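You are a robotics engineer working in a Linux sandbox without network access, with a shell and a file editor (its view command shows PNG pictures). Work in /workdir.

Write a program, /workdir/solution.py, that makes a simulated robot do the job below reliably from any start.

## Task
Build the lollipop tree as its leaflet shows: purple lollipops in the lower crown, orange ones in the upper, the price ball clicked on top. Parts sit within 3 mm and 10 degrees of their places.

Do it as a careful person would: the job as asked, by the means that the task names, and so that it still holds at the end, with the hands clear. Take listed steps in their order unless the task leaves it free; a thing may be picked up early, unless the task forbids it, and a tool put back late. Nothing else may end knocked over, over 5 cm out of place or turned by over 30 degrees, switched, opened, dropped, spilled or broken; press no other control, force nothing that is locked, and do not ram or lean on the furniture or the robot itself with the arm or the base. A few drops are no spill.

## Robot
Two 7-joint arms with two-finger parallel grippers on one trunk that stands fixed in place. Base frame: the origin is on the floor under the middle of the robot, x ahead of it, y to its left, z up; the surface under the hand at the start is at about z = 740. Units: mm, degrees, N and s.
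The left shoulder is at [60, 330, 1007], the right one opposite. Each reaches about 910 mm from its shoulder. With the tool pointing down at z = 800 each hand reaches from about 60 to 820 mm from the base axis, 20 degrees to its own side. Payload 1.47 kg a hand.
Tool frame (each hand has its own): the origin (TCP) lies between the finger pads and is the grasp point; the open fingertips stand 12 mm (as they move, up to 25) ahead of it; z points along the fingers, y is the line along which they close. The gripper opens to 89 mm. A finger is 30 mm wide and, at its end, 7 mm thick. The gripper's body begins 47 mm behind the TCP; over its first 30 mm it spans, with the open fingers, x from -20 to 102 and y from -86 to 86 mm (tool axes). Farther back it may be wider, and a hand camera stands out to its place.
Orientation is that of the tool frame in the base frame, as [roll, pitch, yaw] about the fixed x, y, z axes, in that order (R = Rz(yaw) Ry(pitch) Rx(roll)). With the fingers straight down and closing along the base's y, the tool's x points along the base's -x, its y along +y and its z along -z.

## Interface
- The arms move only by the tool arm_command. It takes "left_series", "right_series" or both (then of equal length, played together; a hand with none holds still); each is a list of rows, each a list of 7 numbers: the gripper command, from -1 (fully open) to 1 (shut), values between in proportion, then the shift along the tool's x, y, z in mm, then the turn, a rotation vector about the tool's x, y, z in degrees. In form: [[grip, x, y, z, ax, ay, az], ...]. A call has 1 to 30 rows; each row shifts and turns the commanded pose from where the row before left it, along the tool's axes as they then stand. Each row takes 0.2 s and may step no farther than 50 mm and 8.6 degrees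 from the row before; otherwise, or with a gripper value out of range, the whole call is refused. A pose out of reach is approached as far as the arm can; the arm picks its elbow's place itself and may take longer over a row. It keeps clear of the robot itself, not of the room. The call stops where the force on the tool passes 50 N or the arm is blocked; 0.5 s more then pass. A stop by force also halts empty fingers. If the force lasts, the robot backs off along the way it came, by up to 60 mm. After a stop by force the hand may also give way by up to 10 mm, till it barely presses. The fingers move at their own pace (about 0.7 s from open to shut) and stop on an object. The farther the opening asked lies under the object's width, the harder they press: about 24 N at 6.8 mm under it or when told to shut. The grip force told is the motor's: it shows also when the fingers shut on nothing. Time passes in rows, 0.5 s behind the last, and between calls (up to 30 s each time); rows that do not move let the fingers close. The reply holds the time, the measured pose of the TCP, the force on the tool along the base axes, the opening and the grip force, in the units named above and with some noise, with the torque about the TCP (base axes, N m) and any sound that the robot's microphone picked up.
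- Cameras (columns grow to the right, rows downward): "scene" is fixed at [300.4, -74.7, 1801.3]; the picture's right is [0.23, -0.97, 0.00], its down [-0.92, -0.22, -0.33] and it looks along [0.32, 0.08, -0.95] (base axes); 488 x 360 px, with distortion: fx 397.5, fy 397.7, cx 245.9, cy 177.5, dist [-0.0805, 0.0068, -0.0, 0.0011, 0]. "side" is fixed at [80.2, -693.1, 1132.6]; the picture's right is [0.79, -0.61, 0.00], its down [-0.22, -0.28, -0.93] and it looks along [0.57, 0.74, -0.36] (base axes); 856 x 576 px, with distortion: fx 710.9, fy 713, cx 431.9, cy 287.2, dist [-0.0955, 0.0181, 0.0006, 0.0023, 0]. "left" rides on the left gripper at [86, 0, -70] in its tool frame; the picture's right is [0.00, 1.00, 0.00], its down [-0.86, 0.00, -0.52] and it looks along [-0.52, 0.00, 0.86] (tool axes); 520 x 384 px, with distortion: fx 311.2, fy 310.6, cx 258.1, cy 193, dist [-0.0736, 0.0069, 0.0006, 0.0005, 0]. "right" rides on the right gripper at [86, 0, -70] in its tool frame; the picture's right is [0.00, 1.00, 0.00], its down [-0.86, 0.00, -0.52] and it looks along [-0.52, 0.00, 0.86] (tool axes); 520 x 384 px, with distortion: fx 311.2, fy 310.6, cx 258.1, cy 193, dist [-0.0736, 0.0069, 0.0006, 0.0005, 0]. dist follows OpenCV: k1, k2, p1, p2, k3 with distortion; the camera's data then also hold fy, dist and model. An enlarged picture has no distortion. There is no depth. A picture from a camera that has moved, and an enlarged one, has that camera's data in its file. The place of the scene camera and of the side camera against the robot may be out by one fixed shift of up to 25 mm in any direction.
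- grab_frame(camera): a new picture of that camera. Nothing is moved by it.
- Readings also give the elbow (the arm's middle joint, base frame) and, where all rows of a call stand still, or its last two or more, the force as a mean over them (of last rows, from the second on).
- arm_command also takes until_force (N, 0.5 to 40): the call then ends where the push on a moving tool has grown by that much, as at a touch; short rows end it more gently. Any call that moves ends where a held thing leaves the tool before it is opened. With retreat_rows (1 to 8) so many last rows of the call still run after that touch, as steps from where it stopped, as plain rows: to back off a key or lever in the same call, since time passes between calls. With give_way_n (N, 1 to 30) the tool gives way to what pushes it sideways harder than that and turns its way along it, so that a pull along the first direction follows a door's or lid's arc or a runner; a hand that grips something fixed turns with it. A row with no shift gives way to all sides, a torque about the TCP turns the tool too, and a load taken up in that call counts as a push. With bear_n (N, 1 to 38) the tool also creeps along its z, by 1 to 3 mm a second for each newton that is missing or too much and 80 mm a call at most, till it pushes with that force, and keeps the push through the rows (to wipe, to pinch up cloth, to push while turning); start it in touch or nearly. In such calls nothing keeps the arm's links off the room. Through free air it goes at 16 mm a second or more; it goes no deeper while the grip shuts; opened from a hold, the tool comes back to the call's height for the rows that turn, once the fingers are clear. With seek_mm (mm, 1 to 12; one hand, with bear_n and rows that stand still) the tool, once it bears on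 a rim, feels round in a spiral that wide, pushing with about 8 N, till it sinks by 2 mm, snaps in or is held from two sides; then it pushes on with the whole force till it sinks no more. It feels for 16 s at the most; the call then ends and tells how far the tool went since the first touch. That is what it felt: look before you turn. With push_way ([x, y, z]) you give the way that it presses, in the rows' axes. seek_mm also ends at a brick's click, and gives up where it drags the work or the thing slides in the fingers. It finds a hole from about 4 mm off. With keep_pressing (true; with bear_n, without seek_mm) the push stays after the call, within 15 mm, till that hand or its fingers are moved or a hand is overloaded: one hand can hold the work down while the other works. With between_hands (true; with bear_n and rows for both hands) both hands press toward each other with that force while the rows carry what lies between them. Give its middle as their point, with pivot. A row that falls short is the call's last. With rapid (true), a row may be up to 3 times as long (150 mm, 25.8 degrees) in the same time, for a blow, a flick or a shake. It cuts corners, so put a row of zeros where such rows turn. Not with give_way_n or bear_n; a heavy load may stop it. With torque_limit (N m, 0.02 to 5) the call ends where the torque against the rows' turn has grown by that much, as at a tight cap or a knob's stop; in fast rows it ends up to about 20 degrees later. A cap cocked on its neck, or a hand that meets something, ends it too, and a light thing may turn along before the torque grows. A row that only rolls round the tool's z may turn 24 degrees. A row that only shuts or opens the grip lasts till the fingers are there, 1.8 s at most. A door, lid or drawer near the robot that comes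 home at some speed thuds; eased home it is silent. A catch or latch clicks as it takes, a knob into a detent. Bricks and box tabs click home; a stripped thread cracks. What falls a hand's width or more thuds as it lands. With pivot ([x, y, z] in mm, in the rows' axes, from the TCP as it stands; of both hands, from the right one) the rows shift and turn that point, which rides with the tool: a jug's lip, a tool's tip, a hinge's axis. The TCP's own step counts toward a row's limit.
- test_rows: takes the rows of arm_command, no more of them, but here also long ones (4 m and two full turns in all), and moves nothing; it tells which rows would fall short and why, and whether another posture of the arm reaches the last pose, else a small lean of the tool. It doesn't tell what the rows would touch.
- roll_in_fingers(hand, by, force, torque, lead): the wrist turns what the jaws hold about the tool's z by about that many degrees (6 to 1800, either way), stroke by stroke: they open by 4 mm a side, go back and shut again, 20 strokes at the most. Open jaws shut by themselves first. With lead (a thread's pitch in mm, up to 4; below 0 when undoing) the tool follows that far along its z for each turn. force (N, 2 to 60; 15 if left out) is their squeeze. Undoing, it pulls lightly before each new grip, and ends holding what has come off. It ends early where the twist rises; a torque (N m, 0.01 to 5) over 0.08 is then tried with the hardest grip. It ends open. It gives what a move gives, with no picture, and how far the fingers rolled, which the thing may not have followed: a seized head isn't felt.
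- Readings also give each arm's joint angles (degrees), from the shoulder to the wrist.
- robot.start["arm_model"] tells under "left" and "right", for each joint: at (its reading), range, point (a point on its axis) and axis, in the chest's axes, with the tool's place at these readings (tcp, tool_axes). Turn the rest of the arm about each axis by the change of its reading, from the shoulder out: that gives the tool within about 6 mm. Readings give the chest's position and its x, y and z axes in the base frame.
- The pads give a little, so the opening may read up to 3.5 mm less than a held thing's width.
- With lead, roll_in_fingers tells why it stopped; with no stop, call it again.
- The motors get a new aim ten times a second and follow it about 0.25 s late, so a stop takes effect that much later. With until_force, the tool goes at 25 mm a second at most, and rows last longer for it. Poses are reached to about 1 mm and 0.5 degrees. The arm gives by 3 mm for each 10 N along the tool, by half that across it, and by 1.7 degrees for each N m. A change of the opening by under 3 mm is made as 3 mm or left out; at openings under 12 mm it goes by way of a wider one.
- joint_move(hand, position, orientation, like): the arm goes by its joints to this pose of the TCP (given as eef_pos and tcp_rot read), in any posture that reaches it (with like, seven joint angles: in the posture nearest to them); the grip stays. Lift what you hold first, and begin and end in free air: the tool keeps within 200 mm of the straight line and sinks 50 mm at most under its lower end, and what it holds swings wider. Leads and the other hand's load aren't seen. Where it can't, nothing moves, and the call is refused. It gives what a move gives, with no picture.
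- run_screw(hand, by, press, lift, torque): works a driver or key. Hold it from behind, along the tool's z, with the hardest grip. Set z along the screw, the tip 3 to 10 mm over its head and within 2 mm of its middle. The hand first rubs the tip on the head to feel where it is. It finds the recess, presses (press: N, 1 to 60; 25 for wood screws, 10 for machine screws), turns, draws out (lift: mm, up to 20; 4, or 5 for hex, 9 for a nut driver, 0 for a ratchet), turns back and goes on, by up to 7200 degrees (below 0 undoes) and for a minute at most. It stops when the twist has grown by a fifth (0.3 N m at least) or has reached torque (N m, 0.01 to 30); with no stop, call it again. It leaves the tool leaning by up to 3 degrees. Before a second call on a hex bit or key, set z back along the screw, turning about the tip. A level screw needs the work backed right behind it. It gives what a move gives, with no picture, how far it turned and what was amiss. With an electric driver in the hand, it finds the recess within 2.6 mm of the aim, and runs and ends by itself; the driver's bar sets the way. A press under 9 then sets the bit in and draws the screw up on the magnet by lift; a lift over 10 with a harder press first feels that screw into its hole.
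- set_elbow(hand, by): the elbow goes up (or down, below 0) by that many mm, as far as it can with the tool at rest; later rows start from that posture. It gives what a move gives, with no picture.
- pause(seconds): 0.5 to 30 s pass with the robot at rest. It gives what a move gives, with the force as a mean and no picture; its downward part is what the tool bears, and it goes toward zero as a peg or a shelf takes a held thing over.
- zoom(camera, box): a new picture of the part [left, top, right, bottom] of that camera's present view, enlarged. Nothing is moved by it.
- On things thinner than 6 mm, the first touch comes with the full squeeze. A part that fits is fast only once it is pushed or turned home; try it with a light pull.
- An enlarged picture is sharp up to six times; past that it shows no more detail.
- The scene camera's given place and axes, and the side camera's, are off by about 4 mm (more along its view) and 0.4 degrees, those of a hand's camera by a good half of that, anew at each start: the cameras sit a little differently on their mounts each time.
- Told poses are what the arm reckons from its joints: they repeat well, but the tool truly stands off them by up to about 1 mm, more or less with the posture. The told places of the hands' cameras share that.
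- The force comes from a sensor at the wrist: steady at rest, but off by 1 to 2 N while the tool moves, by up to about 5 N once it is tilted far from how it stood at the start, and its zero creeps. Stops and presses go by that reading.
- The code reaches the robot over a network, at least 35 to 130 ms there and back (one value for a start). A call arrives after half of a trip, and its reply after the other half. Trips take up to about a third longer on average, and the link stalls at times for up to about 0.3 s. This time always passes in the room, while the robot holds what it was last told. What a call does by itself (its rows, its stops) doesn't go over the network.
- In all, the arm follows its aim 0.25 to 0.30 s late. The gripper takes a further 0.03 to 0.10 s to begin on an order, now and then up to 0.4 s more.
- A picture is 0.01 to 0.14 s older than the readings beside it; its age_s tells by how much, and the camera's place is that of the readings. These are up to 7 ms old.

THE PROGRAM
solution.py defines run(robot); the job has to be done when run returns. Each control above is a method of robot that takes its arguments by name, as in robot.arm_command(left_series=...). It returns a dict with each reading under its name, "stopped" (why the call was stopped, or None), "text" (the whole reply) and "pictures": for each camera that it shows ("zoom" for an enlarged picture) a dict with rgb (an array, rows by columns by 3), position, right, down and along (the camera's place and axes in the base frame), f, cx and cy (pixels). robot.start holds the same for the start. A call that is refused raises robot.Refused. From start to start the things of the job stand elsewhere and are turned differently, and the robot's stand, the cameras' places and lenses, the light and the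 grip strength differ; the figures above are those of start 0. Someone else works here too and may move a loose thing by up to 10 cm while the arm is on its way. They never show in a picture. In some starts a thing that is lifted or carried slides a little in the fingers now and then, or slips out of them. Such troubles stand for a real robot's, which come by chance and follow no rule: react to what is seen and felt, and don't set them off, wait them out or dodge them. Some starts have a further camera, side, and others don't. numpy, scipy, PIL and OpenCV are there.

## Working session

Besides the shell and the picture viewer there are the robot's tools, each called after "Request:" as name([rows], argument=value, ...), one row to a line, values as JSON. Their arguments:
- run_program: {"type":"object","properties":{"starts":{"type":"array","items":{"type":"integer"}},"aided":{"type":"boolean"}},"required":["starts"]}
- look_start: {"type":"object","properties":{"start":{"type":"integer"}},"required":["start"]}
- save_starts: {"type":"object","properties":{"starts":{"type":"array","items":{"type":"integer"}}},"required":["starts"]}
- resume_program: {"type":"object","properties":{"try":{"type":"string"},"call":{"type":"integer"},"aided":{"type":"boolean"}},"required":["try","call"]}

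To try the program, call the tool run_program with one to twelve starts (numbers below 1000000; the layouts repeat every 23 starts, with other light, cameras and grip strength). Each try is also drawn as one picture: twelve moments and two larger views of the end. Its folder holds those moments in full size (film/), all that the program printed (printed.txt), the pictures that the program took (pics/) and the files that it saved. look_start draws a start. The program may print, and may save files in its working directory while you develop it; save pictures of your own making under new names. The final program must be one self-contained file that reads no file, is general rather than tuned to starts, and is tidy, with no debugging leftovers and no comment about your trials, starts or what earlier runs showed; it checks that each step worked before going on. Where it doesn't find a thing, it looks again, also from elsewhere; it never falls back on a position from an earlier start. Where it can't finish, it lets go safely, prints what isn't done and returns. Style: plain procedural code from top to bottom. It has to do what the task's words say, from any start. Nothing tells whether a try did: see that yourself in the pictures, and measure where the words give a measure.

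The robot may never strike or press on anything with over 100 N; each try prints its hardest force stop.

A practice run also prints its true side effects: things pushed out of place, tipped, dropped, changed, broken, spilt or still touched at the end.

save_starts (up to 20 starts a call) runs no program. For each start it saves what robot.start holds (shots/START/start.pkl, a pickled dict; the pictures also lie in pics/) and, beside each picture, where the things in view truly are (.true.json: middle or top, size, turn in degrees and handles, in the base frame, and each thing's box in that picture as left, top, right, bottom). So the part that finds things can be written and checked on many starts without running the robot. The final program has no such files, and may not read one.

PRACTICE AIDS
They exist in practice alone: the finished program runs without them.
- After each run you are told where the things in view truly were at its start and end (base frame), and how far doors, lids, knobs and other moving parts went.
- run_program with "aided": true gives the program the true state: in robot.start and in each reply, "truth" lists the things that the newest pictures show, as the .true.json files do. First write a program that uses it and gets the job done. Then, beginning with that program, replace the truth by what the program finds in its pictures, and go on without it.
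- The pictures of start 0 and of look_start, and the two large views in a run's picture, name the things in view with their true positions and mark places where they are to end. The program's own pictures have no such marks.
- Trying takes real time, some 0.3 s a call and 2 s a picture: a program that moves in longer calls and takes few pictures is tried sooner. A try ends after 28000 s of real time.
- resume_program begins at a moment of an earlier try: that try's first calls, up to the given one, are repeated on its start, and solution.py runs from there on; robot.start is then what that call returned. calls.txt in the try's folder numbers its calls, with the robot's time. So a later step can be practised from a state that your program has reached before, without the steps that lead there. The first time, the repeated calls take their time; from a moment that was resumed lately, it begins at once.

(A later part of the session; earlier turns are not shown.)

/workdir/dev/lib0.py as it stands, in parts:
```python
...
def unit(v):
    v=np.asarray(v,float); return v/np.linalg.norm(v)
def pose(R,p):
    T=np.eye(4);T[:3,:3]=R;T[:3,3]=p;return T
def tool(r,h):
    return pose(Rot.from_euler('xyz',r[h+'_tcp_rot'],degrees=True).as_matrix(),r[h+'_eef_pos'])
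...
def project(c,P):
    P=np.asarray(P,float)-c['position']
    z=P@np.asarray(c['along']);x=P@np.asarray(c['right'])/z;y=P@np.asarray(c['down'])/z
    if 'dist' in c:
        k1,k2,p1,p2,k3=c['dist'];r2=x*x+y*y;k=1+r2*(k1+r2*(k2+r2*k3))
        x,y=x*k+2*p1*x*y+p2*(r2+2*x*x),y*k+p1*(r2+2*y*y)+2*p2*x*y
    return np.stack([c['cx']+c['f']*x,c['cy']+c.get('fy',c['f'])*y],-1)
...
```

```bash
cd /workdir; ls runs runs/003*; cut -c1-220 runs/003*/printed.txt | head -90
```

```text
runs:
002_start0
003_start0

runs/003_start0:
calls.txt
film
film.png
pics
printed.txt
shots.pkl
solution.py
/workdir/runs/003_start0 2
go right 18 err [ 9.8 50.2 62.8] [ 3.13 -8.81 58.45] None 3.8 2.2 [157.6, -113.8, -34.4, 111.0, -80.9, 154.9, -175.3] 88.8 []
-1 88.8 0.1
snap y-1 1.8 ['stopped', 'text', '2.19 times; it has an f, cx and cy of its own', 'truth', 'pictures']
go right 8 err [10.4 51.3 61.7] [ 3.13 -8.81 58.45] None 7.2 0.7 [157.7, -113.9, -34.6, 111.0, -81.2, 154.7, -175.5] 24.8 []
0.45 24.8 0.1
snap y0.45 1.2 ['stopped', 'text', '2.19 times; it has an f, cx and cy of its own', 'truth', 'pictures']
snap yfull 1.4 ['stopped', 'text', 'taken', 'truth', 'pictures']
go right 5 err [-0.9  0.2 -0.1] [0.04 0.22 0.21] None 10.4 1.0 [135.3, -106.7, -57.1, 121.7, -78.3, 142.4, -152.8] 88.8 []
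-1 88.8 0.0
snap x-1 1.4 ['stopped', 'text', '2.19 times; it has an f, cx and cy of its own', 'truth', 'pictures']
go right 1 err [ 0.4 -0.5  0.1] [-0.    0.12  0.02] None 12.5 0.4 [134.2, -105.2, -58.1, 121.7, -77.8, 140.8, -153.8] 66.7 []
-0.5 66.7 0.0
snap x-0.5 1.1 ['stopped', 'text', '2.19 times; it has an f, cx and cy of its own', 'truth', 'pictures']
go right 1 err [0.1 0.5 0. ] [ 0.02  0.02 -0.08] None 15.2 0.7 [133.6, -104.2, -58.9, 121.7, -77.2, 139.6, -153.9] 44.8 []
0 44.8 0.0
snap x0 1.1 ['stopped', 'text', '2.19 times; it has an f, cx and cy of its own', 'truth', 'pictures']
go right 1 err [ 0.3 -0.3 -0.3] [ 0.02  0.12 -0.08] None 17.3 0.4 [132.2, -102.1, -60.3, 121.9, -76.2, 137.4, -154.7] 24.8 []
0.45 24.8 0.0
snap x0.45 1.2 ['stopped', 'text', '2.19 times; it has an f, cx and cy of its own', 'truth', 'pictures']
go right 1 err [-0.5 -0.3  0. ] [ 0.02  0.02 -0.08] None 20.0 0.6 [131.6, -101.2, -60.8, 122.1, -75.6, 136.5, -154.8] 0.0 []
1 0.0 19.1
snap x1 1.1 ['stopped', 'text', '2.19 times; it has an f, cx and cy of its own', 'truth', 'pictures']
snap xfull 1.1 ['stopped', 'text', 'taken', 'truth', 'pictures']
clock: 21.2
left_eef_pos: [411.0, 212.2, 1038.2]
left_tcp_rot: [180.0, 0.0, 180.0]
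left_contact_force: [-0.1, -0.1, 0.1]
left_mean force: [-0.11, -0.12, 0.03]
left_moment: [0.01, -0.01, 0.0]
left_gripper_width: 88.8
left_finger_force: 0.1
left_joint angles: [70.8, -30.2, -41.7, 125.4, -19.9, 78.8, -142.8]
left_elbow: [55.8, 448.9, 1280.1]
right_eef_pos: [419.5, -250.3, 900.0]
right_tcp_rot: [180.0, -17.2, -127.4]
right_contact_force: [0.1, -0.7, 0.0]
right_mean force: [0.11, -0.77, 0.14]
right_moment: [0.1, 0.01, -0.03]
right_gripper_width: 0.0
right_finger_force: 19.1
right_joint angles: [131.6, -101.2, -60.8, 122.1, -75.6, 136.5, -154.8]
right_elbow: [287.8, -518.0, 975.0]
right joints allow a turn about the tool's z of: [360.0, -20.0]
chest position: [-0.0, 0.2, 1007.1]
chest axes: [[1.0, 0.0, 0.0], [0.0, 1.0, 0.0], [0.0, 0.0, 1.0]]
{'stopped': None, 'text': 'right hand would fall short: row 2 (row 2: joint 1, 7 at its end (1 is at the shoulder); short by 669.0 mm and 0.0 degrees; no clear posture reaches the last pose from here)', 'right hand would
go right 7 err [0.1 0.  0.3] [-0.2 -0.1  0.7] None 23.6 0.9 [123.6, -93.6, -48.7, 123.9, -67.3, 125.4, -105.8] 88.8 []
jm right err [-0.5  0.4  0.4] None 25.8 1.3 [50.0, -82.7, -37.9, 134.1, -43.7, 118.2, -160.0]
clock: 25.8
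left_eef_pos: [411.0, 212.0, 1038.2]
left_tcp_rot: [180.0, 0.0, 180.0]
left_contact_force: [-0.1, -0.2, 0.1]
left_moment: [0.03, -0.01, 0.0]
left_gripper_width: 88.8
left_finger_force: 0.1
left_joint angles: [70.8, -30.2, -41.7, 125.3, -19.9, 78.8, -142.8]
left_elbow: [55.8, 448.9, 1280.1]
right_eef_pos: [249.5, -499.6, 1050.4]
right_tcp_rot: [179.9, 0.1, 180.0]
right_contact_force: [0.1, -0.1, 0.6]
right_moment: [0.02, 0.0, 0.0]
right_gripper_width: 88.8
right_finger_force: 0.0
right_joint angles: [50.0, -82.7, -37.9, 134.1, -43.7, 118.2, -160.0]
right_elbow: [-99.0, -569.0, 1084.9]
chest position: [-0.1, 0.2, 1007.1]
chest axes: [[1.0, -0.0002, 0.0], [0.0002, 1.0, 0.0], [0.0, 0.0, 1.0]]
go left 1 err [ 0.   0.6 -1.1] [-0.1  0.1  0. ] None 26.6 0.4 [70.3, -29.4, -43.6, 131.0, -20.8, 72.5, -142.8] 88.8 []
go left 7 err [-54.23  42.6    1.4 ] [ 0.15 -7.63 -0.08] None 28.9 1.1 [28.5, 60.0, -38.8, 21.2, 41.3, 125.2, -161.7] 88.8 []
go left 2 err [-53.83  42.5   34.58] [ 0.15 -7.63 -0.08] None 30.0 0.8 [28.5, 60.2, -38.9, 21.2, 41.4, 125.2, -161.7] 88.8 []
snap stand_180_0 0.5 ['stopped', 'text', '2.32 times; it has an f, cx and cy of its own', 'truth', 'pictures']
go left 12 err [-16.6   79.73  33.48] [ 41.17  -6.16 -79.4 ] None 30.9 0.4 [28.5, 60.4, -38.9, 20.9, 41.3, 125.3, -162.5] 88.8 []
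snap stand_90_0 0.5 ['stopped', 'text', '2.32 times; it has an f, cx and cy of its own', 'truth', 'pictures']
go left 3 err [ 0.6   2.   -0.26] [-0.    0.17  0.1 ] None 32.3 0.6 [64.4, 38.0, -53.2, 77.2, 30.4, 80.6, -168.3] 88.8 []
snap stand_180_30 0.6 ['stopped', 'text', '2.32 times; it has an f, cx and cy of its own', 'truth', 'pictures']
go left 12 err [-2.9  -3.4   0.74] [  0.51  -0.1  -32.39] None 34.8 1.1 [-12.9, 79.3, 111.4, 72.0, -85.9, 114.5, -175.5] 88.8 []
snap stand_90_30 0.8 ['stopped', 'text', '2.32 times; it has an f, cx and cy of its own', 'truth', 'pictures']
go left 1 err [ -1.4  -0.1 -19.4] [ 0.01  0.2  -0.5 ] None 35.7 0.4 [-11.9, 79.5, 113.0, 71.1, -87.0, 116.2, -175.1] 88.8 []
go left 8 err [-0.03  0.8   0.8 ] [-0.05 -0.13  0.26] None 38.1 1.0 [-14.5, 83.6, 116.6, 74.4, -56.0, 127.9, -99.8] 88.8 []
go left 4 err [ 0.17 -0.5  -1.02] [-0.05 -0.03 -0.09] None 39.5 0.6 [-21.2, 98.8, 108.2, 88.4, -67.9, 118.3, -102.8] 88.8 []
snap narrow_180_0 0.5 ['stopped', 'text', '2.57 times; it has an f, cx and cy of its own', 'truth', 'pictures']
go left 12 err [-0.1   1.13  0.88] [ 1.17  0.06 -1.11] None 42.6 1.4 [-1.4, 90.2, 103.9, 93.1, -86.5, 135.0, -175.3] 88.8 []
snap narrow_90_0 0.7 ['stopped', 'text', '2.57 times; it has an f, cx and cy of its own', 'truth', 'pictures']
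go left 12 err [ 0.1   0.3  -0.16] [-0.1  -0.43 -0.2 ] None 45.7 1.3 [-33.3, 97.1, 108.3, 124.3, -84.8, 109.2, -89.0] 88.8 []
snap narrow_180_30 0.7 ['stopped', 'text', '2.57 times; it has an f, cx and cy of its own', 'truth', 'pictures']
go left 12 err [-0.6  -3.78  0.49] [ -0.96   1.01 -10.82] None 48.6 1.2 [-47.7, 109.8, 108.7, 134.6, -91.2, 104.2, -175.6] 88.8 []
snap narrow_90_45 0.8 ['stopped', 'text', '2.57 times; it has an f, cx and cy of its own', 'truth', 'pictures']
go left 4 err [ 0.3 -1.5 -0.7] [-0.12  0.3  -0.11] None 50.9 0.9 [-40.1, 91.2, 125.0, 121.8, -71.0, 107.4, -172.6] 88.8 []
go left 12 err [ -78.43 -112.6    -0.5 ] [-3.23 -9.87 22.35] None 54.3 1.4 [-30.4, 78.7, 121.0, 51.3, -91.2, 140.7, -175.3] 88.8 []
```

```bash
cd /workdir; cat > dev/showshots.py <<'EOF'
import sys,pickle
from PIL import Image,ImageDraw
sh=pickle.load(open(sys.argv[1],'rb'));out=sys.argv[2];cols=int(sys.argv[3]);names=sys.argv[4:]
ims=[(n,Image.fromarray(p['rgb'])) for n,p,*_ in sh if not names or n in names]
W=max(i.width for n,i in ims);H=max(i.height for n,i in ims)
M=Image.new('RGB',(W*cols,H*((len(ims)+cols-1)//cols)))
for k,(n,i) in enumerate(ims):
    M.paste(i,((k%cols)*W,(k//cols)*H));ImageDraw.Draw(M).text(((k%cols)*W+3,(k//cols)*H+3),n,fill=(0,255,0))
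M.save(out)
EOF
python3 dev/showshots.py runs/003_start0/shots.pkl pics/a.png 2 x-1 x0.45 y0.45 xfull
```

```text
(no output)
```

View /workdir/pics/a.png

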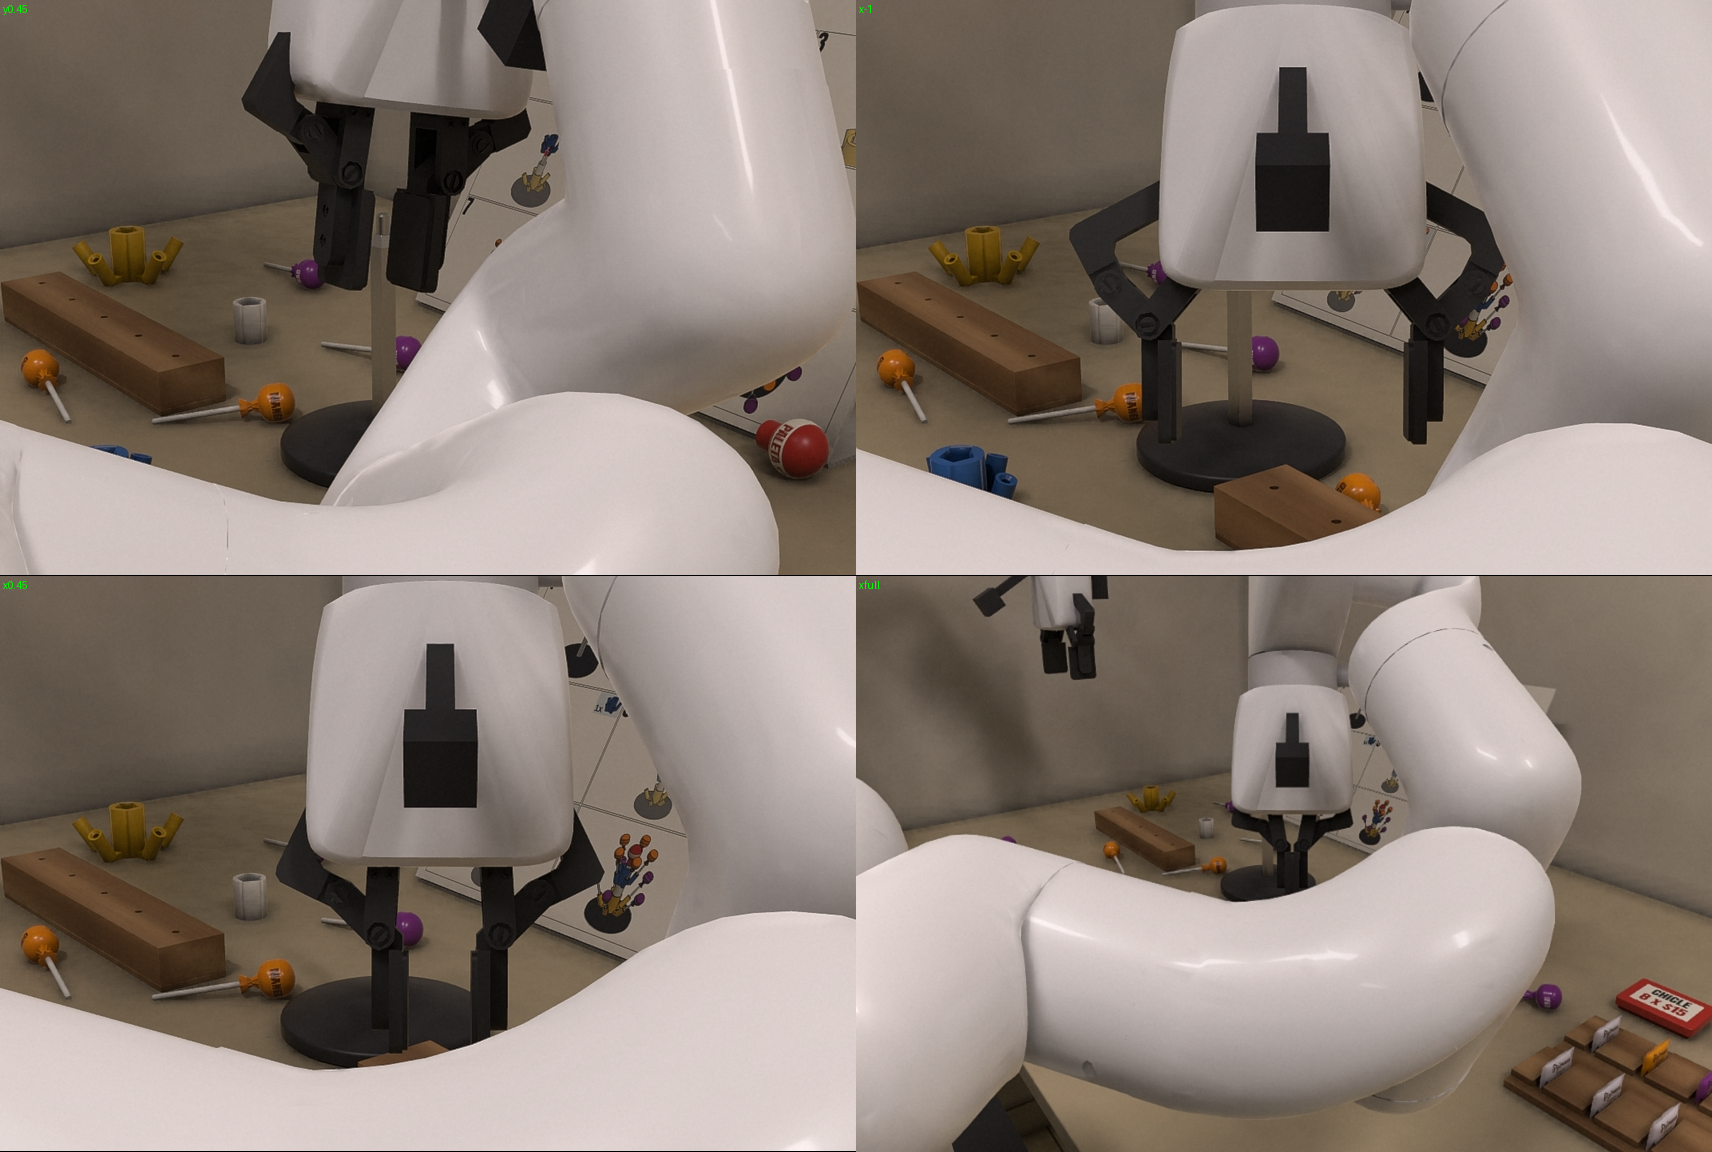

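View /workdir/runs/003_start0/film.png

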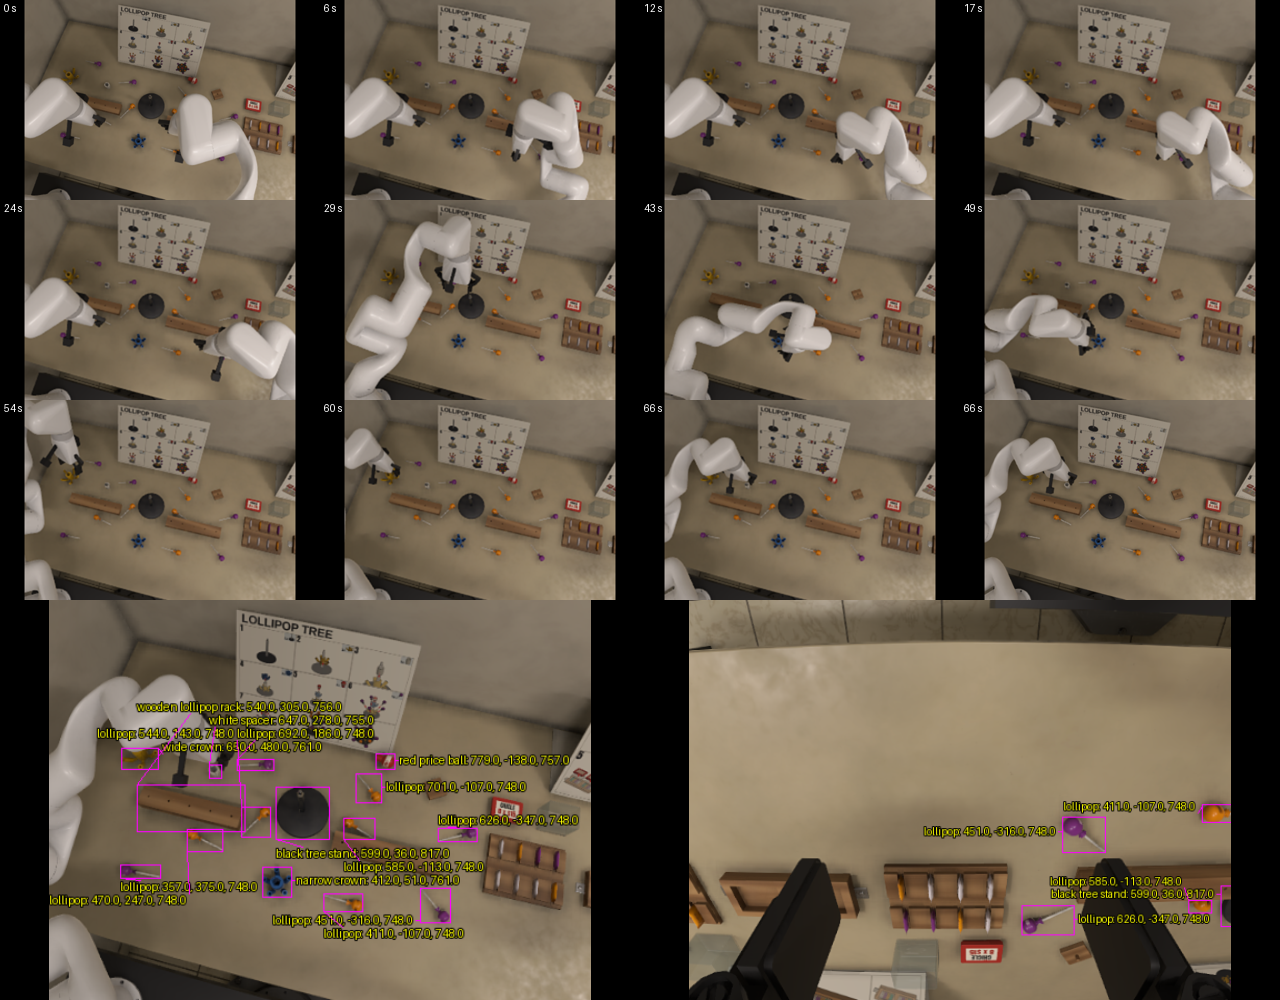

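```bash
cd /workdir; cat > dev/t1.py <<'EOF'
exec(open('/workdir/dev/lib0.py').read())
import cv2,json,glob
out=[]
for s in range(12):
    d=pickle.load(open(f'/workdir/shots/{s}/start.pkl','rb'))
    th=[t for f in glob.glob(f'/workdir/shots/{s}/pics/*.true.json') for t in json.load(open(f))['things'] if 'rack' in t['name']][0]
    ox=th['centre'][0]-540;oy=th['centre'][1]-(305 if th['centre'][1]>100 else -185)
    xs=np.arange(1200,150,-3.)+ox;ys=np.arange(800,-800,-3.)+oy
    X,Y=np.meshgrid(xs,ys,indexing='ij')
    c=d['pictures']['scene'];u=project(c,np.stack([X,Y,X*0+740],-1)).astype(np.float32)
    im=cv2.remap(c['rgb'],u[...,0],u[...,1],cv2.INTER_CUBIC)
    for x in range(200,1200,100):
        for y in range(-700,800,100):
            cv2.circle(im,(int((800-y)/3),int((1200-x)/3)),1,(0,255,0) if x%500 and y%500 else (255,0,0),-1)
    cv2.putText(im,f'{s}: {ox},{oy}',(5,15),0,.5,(255,255,0))
    out.append(im)
M=np.vstack([np.hstack(out[i:i+3]) for i in range(0,12,3)])
cv2.imwrite('/workdir/pics/a.png',M[...,::-1])
EOF
python3 dev/t1.py; python3 dev/showshots.py runs/003_start0/shots.pkl pics/b.png 3 stand_180_0 stand_180_30 narrow_180_0 narrow_90_45 wide_180_30 spacer_180_30
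```

```text
(no output)
```

View /workdir/pics/a.png

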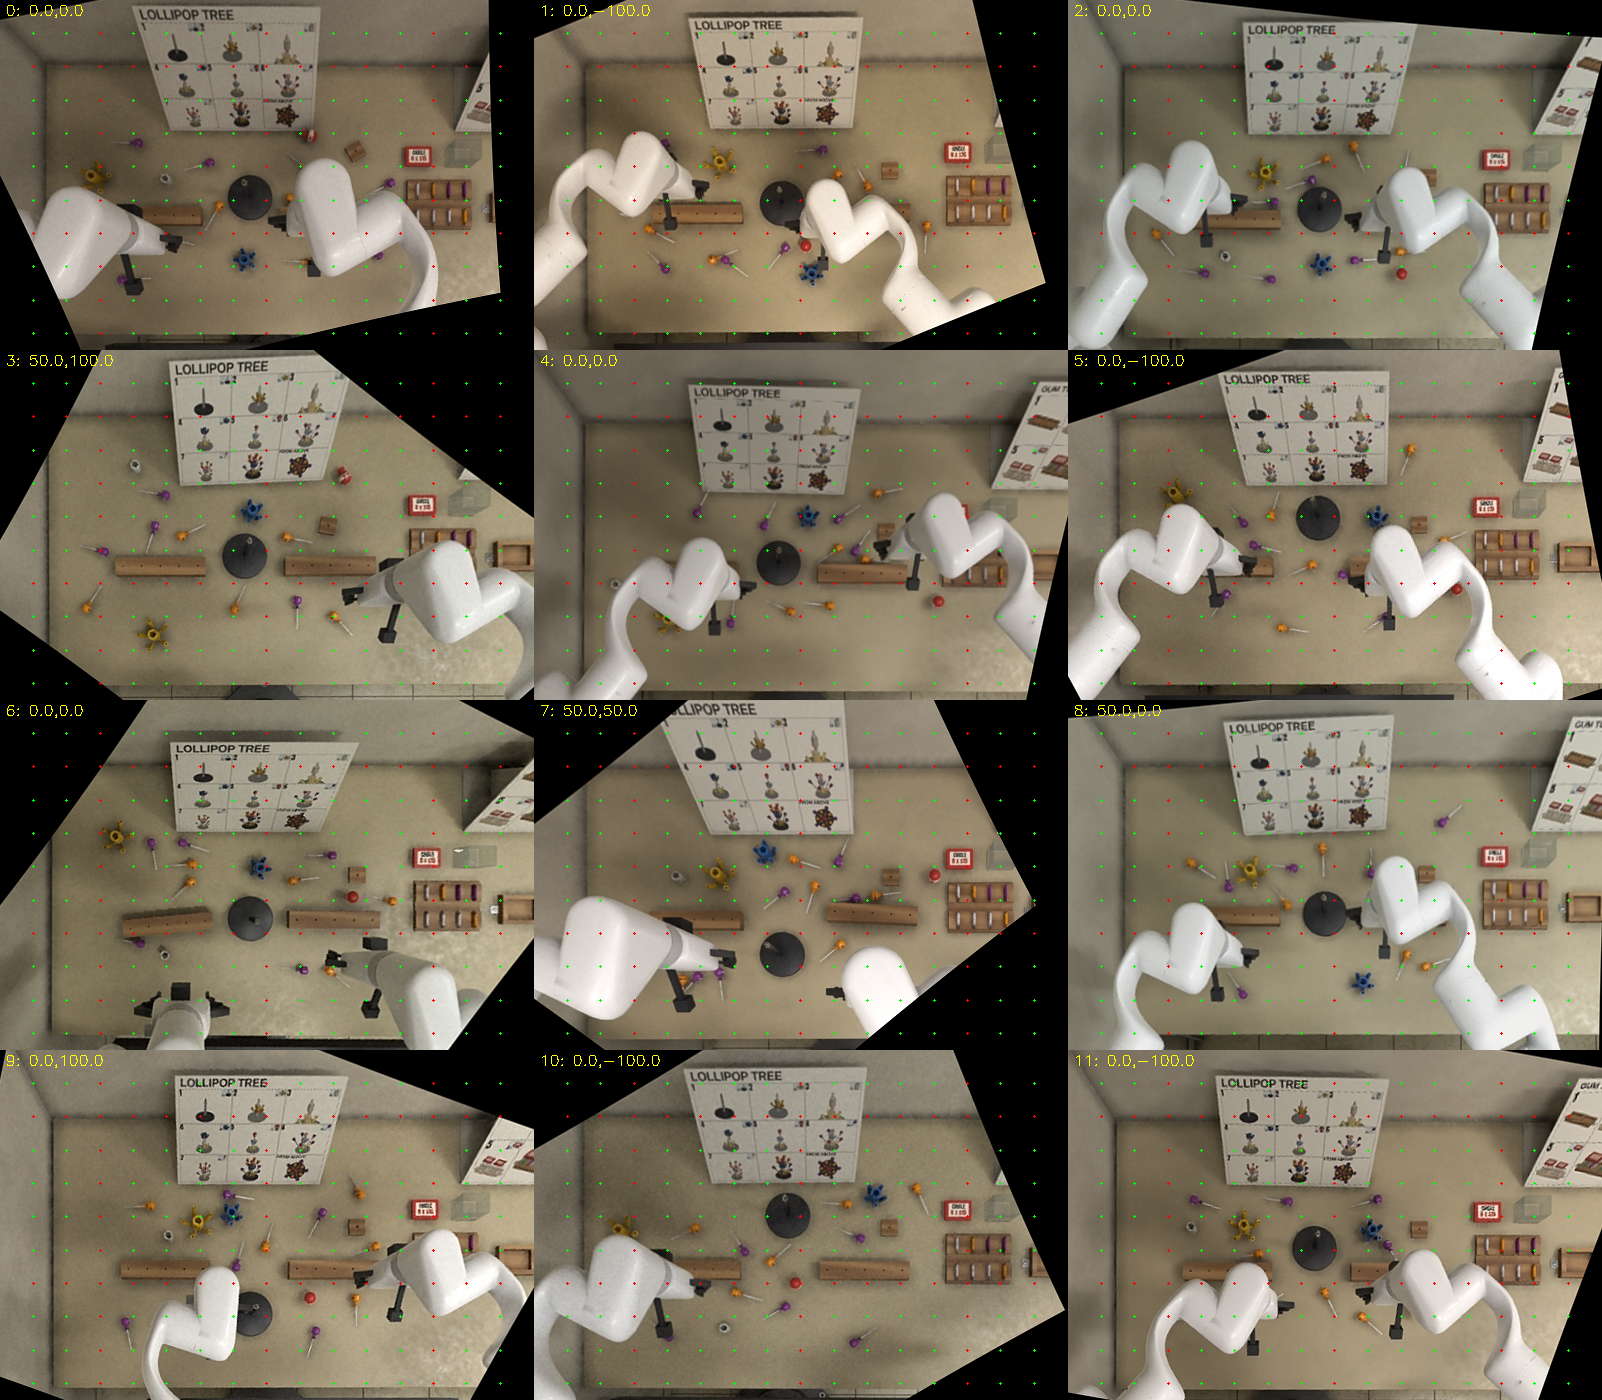

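View /workdir/pics/b.png

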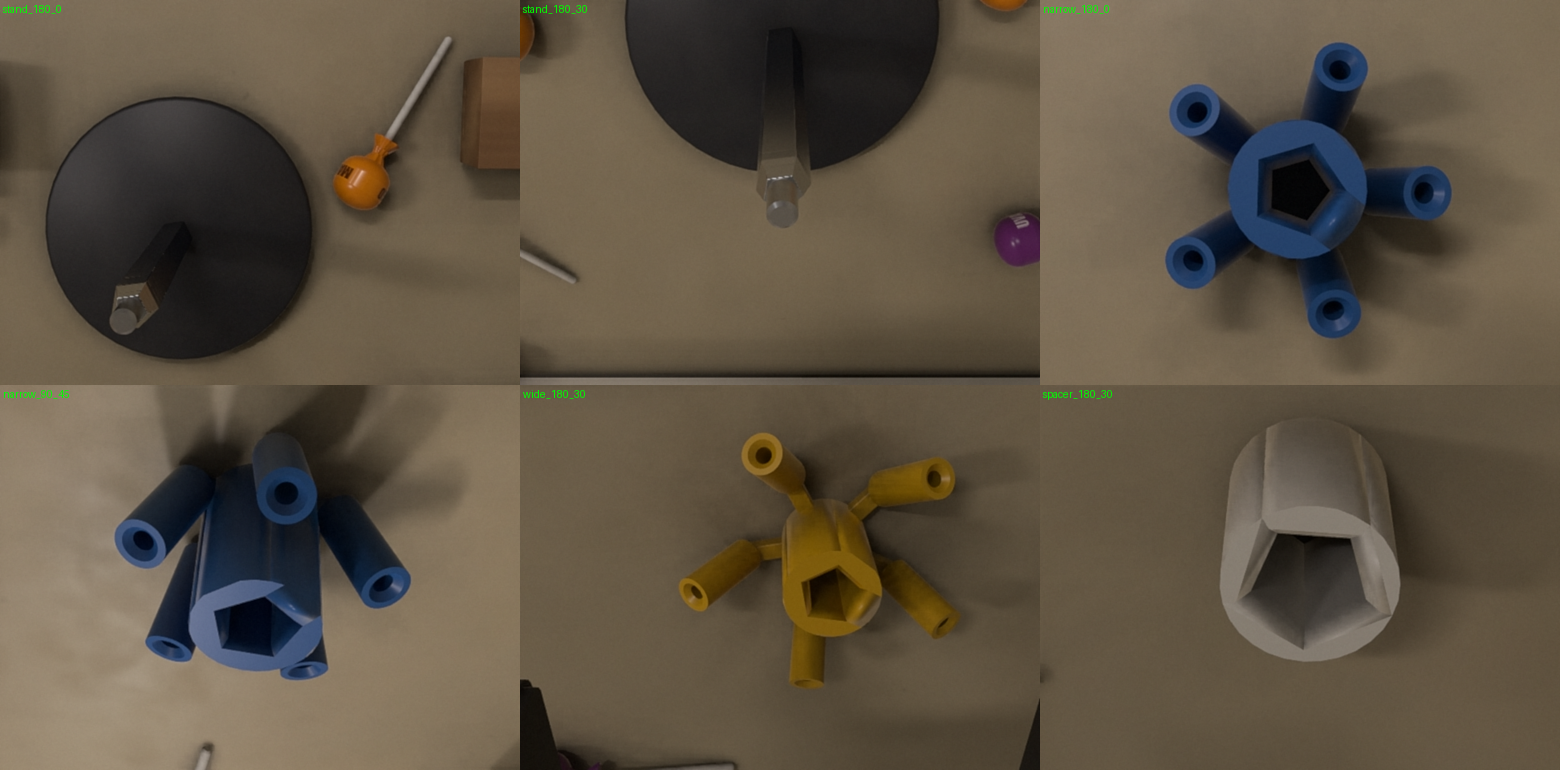

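```bash
cd /workdir; cat > dev/t2.py <<'EOF'
exec(open('/workdir/dev/lib0.py').read())
np.set_printoptions(precision=3,suppress=True,linewidth=150)
def fk(m,q):
    T=np.eye(4);out=[]
    for p,a,q0,qi in zip(m['point'],m['axis'],m['at'],q):
        out.append((T[:3,:3]@p+T[:3,3],T[:3,:3]@a))
        R=Rot.from_rotvec(unit(a)*np.radians(qi-q0)).as_matrix()
        T=T@pose(R,p-R@p)
    return T@pose(np.array(m['tool_axes']).T,m['tcp']),out
for s in (0,3):
  d=pickle.load(open(f'/workdir/shots/{s}/start.pkl','rb'))
  for h in('left','right'):
    T,o=fk(d['arm_model'][h],[0]*7)
    print(h,d['arm_model'][h]['at']);print(np.array([np.r_[p,a] for p,a in o]));print(T[:3])
d=pickle.load(open(f'/workdir/shots/0/start.pkl','rb'))
for n,p,r in pickle.load(open('/workdir/runs/003_start0/shots.pkl','rb'))[::3]:
    for h in('left','right'):
        T,o=fk(d['arm_model'][h],r[h+'_joint angles'])
        print(n,h,T[:3,3]+r['chest position']-r[h+'_eef_pos'],o[3][0]+r['chest position']-r[h+'_elbow'])
for s in range(12):
    d=pickle.load(open(f'/workdir/shots/{s}/start.pkl','rb'))
    for h in('left','right'):
        c=d['pictures'][h];C=np.linalg.inv(tool(d,h))@pose(np.c_[c['right'],c['down'],c['along']],c['position'])
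        print(s,h,C[:3,3],C[:3,2],c['f'],c['cx'],c['dist'][0],d[h+'_joint angles'])
EOF
python3 dev/t2.py
```

```text
left [70.77, -30.18, -41.73, 125.36, -19.95, 78.79, -142.83]
[[ 60.    330.      0.      0.      0.     -1.   ]
 [ 60.    330.      0.      0.      1.      0.   ]
 [ 59.994 330.012 293.022  -0.     -0.     -1.   ]
 [112.464 329.961 293.02    0.      1.     -0.   ]
 [ 34.968 330.001 635.559  -0.     -0.     -1.   ]
 [ 34.968 330.001 635.559  -0.      1.     -0.   ]
 [-41.042 330.032 732.568  -0.     -0.     -1.   ]]
[[ -1.      0.      0.    -41.034]
 [ -0.     -1.      0.    330.072]
 [  0.      0.      1.    882.368]]
right [42.76, -8.74, -13.64, 112.32, -2.1, 76.17, -150.37]
[[  60.    -330.       0.       0.       0.       1.   ]
 [  60.    -330.       0.       0.       1.       0.   ]
 [  60.01  -329.973  293.001   -0.      -0.       1.   ]
 [ 112.469 -329.997  293.056    0.       1.       0.   ]
 [  34.984 -329.991  635.616    0.      -0.       1.   ]
 [  34.984 -329.991  635.616    0.       1.       0.   ]
 [ -40.998 -330.048  732.637    0.      -0.       1.   ]]
[[  -1.      -0.       0.     -41.006]
 [   0.      -1.      -0.    -330.114]
 [   0.      -0.       1.     882.437]]
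left [-50.42, -15.26, 0.39, 115.95, 0.15, 79.28, 130.07]
[[ 60.    330.      0.      0.      0.     -1.   ]
 [ 60.    330.      0.      0.      1.      0.   ]
 [ 60.058 329.992 293.016  -0.     -0.     -1.   ]
 [112.518 330.021 293.008   0.      1.     -0.   ]
 [ 35.05  329.998 635.455  -0.      0.     -1.   ]
 [ 35.05  329.998 635.455   0.      1.     -0.   ]
 [-40.993 330.012 732.495  -0.      0.     -1.   ]]
[[ -1.     -0.      0.    -41.013]
 [  0.     -1.     -0.    329.981]
 [  0.     -0.      1.    882.295]]
right [26.51, -3.42, 4.22, 115.3, 0.27, 68.1, -149.38]
[[  60.    -330.       0.       0.       0.       1.   ]
 [  60.    -330.       0.      -0.       1.       0.   ]
 [  60.039 -330.016  293.02    -0.       0.       1.   ]
 [ 112.506 -329.98   292.998   -0.       1.      -0.   ]
 [  35.02  -330.021  635.528   -0.       0.       1.   ]
 [  35.02  -330.021  635.528    0.       1.      -0.   ]
 [ -40.954 -330.02   732.542    0.       0.       1.   ]]
[[  -1.       0.       0.     -40.953]
 [  -0.      -1.       0.    -330.002]
 [   0.       0.       1.     882.342]]
y-1 left [-0.029  0.053 -0.138] [-0.183 -0.029 -0.03 ]
y-1 right [0.069 0.465 0.028] [ 0.373  0.344 -0.054]
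x-1 left [-0.269 -0.263 -0.138] [-0.183 -0.029 -0.03 ]
x-1 right [ 0.017 -0.275 -0.063] [-0.087  0.004 -0.36 ]
x0.45 left [ 0.176  0.666 -0.138] [-0.391 -0.037 -0.03 ]
x0.45 right [0.157 0.094 0.076] [-0.122  0.487  0.174]
stand_180_0 left [ 0.041  0.462 -0.207] [-0.092  0.002  0.267]
stand_180_0 right [ 0.007  0.578 -0.161] [ 0.173 -0.207 -0.362]
stand_90_30 left [0.576 0.935 0.161] [-0.008  0.178  0.268]
stand_90_30 right [-0.193 -0.022 -0.261] [-0.827  0.793 -0.162]
narrow_180_30 left [ 0.06  -0.021  0.379] [-0.114  0.337  0.182]
narrow_180_30 right [-0.293  0.078 -0.161] [ 0.173  0.593 -0.162]
wide_90_0 left [ 0.235  0.484 -0.342] [ 0.423  0.52  -0.33 ]
wide_90_0 right [ 0.007  0.178 -0.261] [-0.027 -0.307 -0.362]
spacer_180_0 left [-0.093 -0.275 -0.438] [ 0.657  0.029 -0.11 ]
spacer_180_0 right [0.16  0.282 0.087] [ 0.261 -0.102  0.136]
0 left [ 85.9   0.4 -70.1] [-0.517  0.     0.856] 311.2 258.1 -0.0736 [70.8, -30.2, -41.7, 125.4, -20.0, 78.8, -142.8]
0 right [ 85.602  -0.301 -71.   ] [-0.517  0.     0.856] 311.2 258.1 -0.0736 [42.8, -8.7, -13.6, 112.3, -2.1, 76.2, -150.4]
1 left [ 85.279  -0.029 -69.649] [-0.518 -0.003  0.856] 311.2 258.1 -0.0736 [119.3, -29.1, -90.4, 108.2, -30.5, 73.9, -141.8]
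1 right [ 85.9     0.224 -71.3  ] [-0.518 -0.002  0.856] 311.2 258.1 -0.0736 [83.5, -17.6, -52.0, 122.5, -14.7, 69.1, -141.8]
2 left [ 85.6    -0.151 -69.6  ] [-0.518 -0.001  0.855] 311.2 258.1 -0.0736 [91.1, -45.8, -63.6, 109.7, -40.1, 93.7, -146.5]
2 right [ 85.5   0.2 -71. ] [-0.517 -0.     0.856] 311.2 258.1 -0.0736 [28.3, 2.1, 6.7, 107.7, -0.3, 70.2, -144.9]
3 left [ 85.878   0.1   -70.25 ] [-0.518 -0.001  0.856] 311.2 258.1 -0.0736 [-50.4, -15.3, 0.4, 116.0, 0.2, 79.3, 130.1]
3 right [ 85.6  -0.2 -70.9] [-0.518  0.     0.855] 311.2 258.1 -0.0736 [26.5, -3.4, 4.2, 115.3, 0.3, 68.1, -149.4]
4 left [ 85.722   0.172 -70.05 ] [-0.518 -0.001  0.855] 311.2 258.1 -0.0736 [72.2, -25.9, -40.5, 115.3, -16.6, 85.3, -143.8]
4 right [ 85.477  -0.149 -70.649] [-0.517  0.     0.856] 311.2 258.1 -0.0736 [110.8, -33.7, -83.0, 108.3, -34.2, 78.6, -143.1]
5 left [ 85.978   0.2   -69.85 ] [-0.516 -0.     0.856] 311.2 258.1 -0.0736 [41.0, -7.9, -11.8, 113.9, -1.7, 73.8, -150.2]
5 right [ 86.2  -0.3 -70.6] [-0.517  0.     0.856] 311.2 258.1 -0.0736 [74.9, -42.4, -40.7, 120.9, -26.2, 93.4, -139.2]
6 left [ 85.944   0.55  -70.1  ] [-0.516 -0.001  0.856] 311.2 258.1 -0.0736 [69.7, -34.5, -38.7, 119.5, -20.6, 89.0, -143.2]
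6 right [ 85.7  -0.4 -71.6] [-0.516 -0.     0.857] 311.2 258.1 -0.0736 [25.4, -4.6, -0.6, 117.5, 0.0, 67.2, -155.2]
7 left [ 85.3  -0.2 -69.8] [-0.518  0.     0.856] 311.2 258.1 -0.0736 [39.3, -16.7, -14.8, 121.0, -4.3, 75.2, -153.8]
7 right [ 85.401   0.227 -70.901] [-0.517  0.001  0.856] 311.2 258.1 -0.0736 [62.9, -31.6, -24.8, 121.9, -12.8, 87.4, -137.8]
8 left [ 85.5  -0.2 -70.1] [-0.517  0.002  0.856] 311.2 258.1 -0.0736 [45.8, -32.8, -24.4, 123.9, -12.9, 86.6, -154.3]
8 right [ 85.8  -0.2 -71. ] [-0.516  0.001  0.857] 311.2 258.1 -0.0736 [23.9, 0.7, 5.1, 103.5, -0.1, 75.8, -151.0]
9 left [ 85.122  -0.    -69.852] [-0.517  0.001  0.856] 311.2 258.1 -0.0736 [31.4, -35.4, -16.2, 126.3, -9.3, 88.2, -161.6]
9 right [ 86.1   0.2 -71.1] [-0.517  0.001  0.856] 311.2 258.1 -0.0736 [36.3, -7.0, -7.2, 115.7, -0.9, 71.2, -150.5]
10 left [ 85.7  -0.5 -70.1] [-0.518  0.001  0.855] 311.2 258.1 -0.0736 [40.1, -12.7, -13.3, 113.5, -3.0, 78.9, -152.3]
10 right [ 85.3     0.149 -71.2  ] [-0.518 -0.     0.856] 311.2 258.1 -0.0736 [-23.7, -16.5, -24.7, 123.9, -7.2, 71.4, 134.8]
11 left [ 86.2     0.079 -69.9  ] [-0.517 -0.003  0.856] 311.2 258.1 -0.0736 [51.5, -18.6, -13.8, 117.4, -4.3, 80.6, -140.7]
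11 right [ 85.2    -0.076 -71.2  ] [-0.517 -0.001  0.856] 311.2 258.1 -0.0736 [79.8, -32.1, -48.5, 126.2, -24.1, 77.6, -138.5]
```

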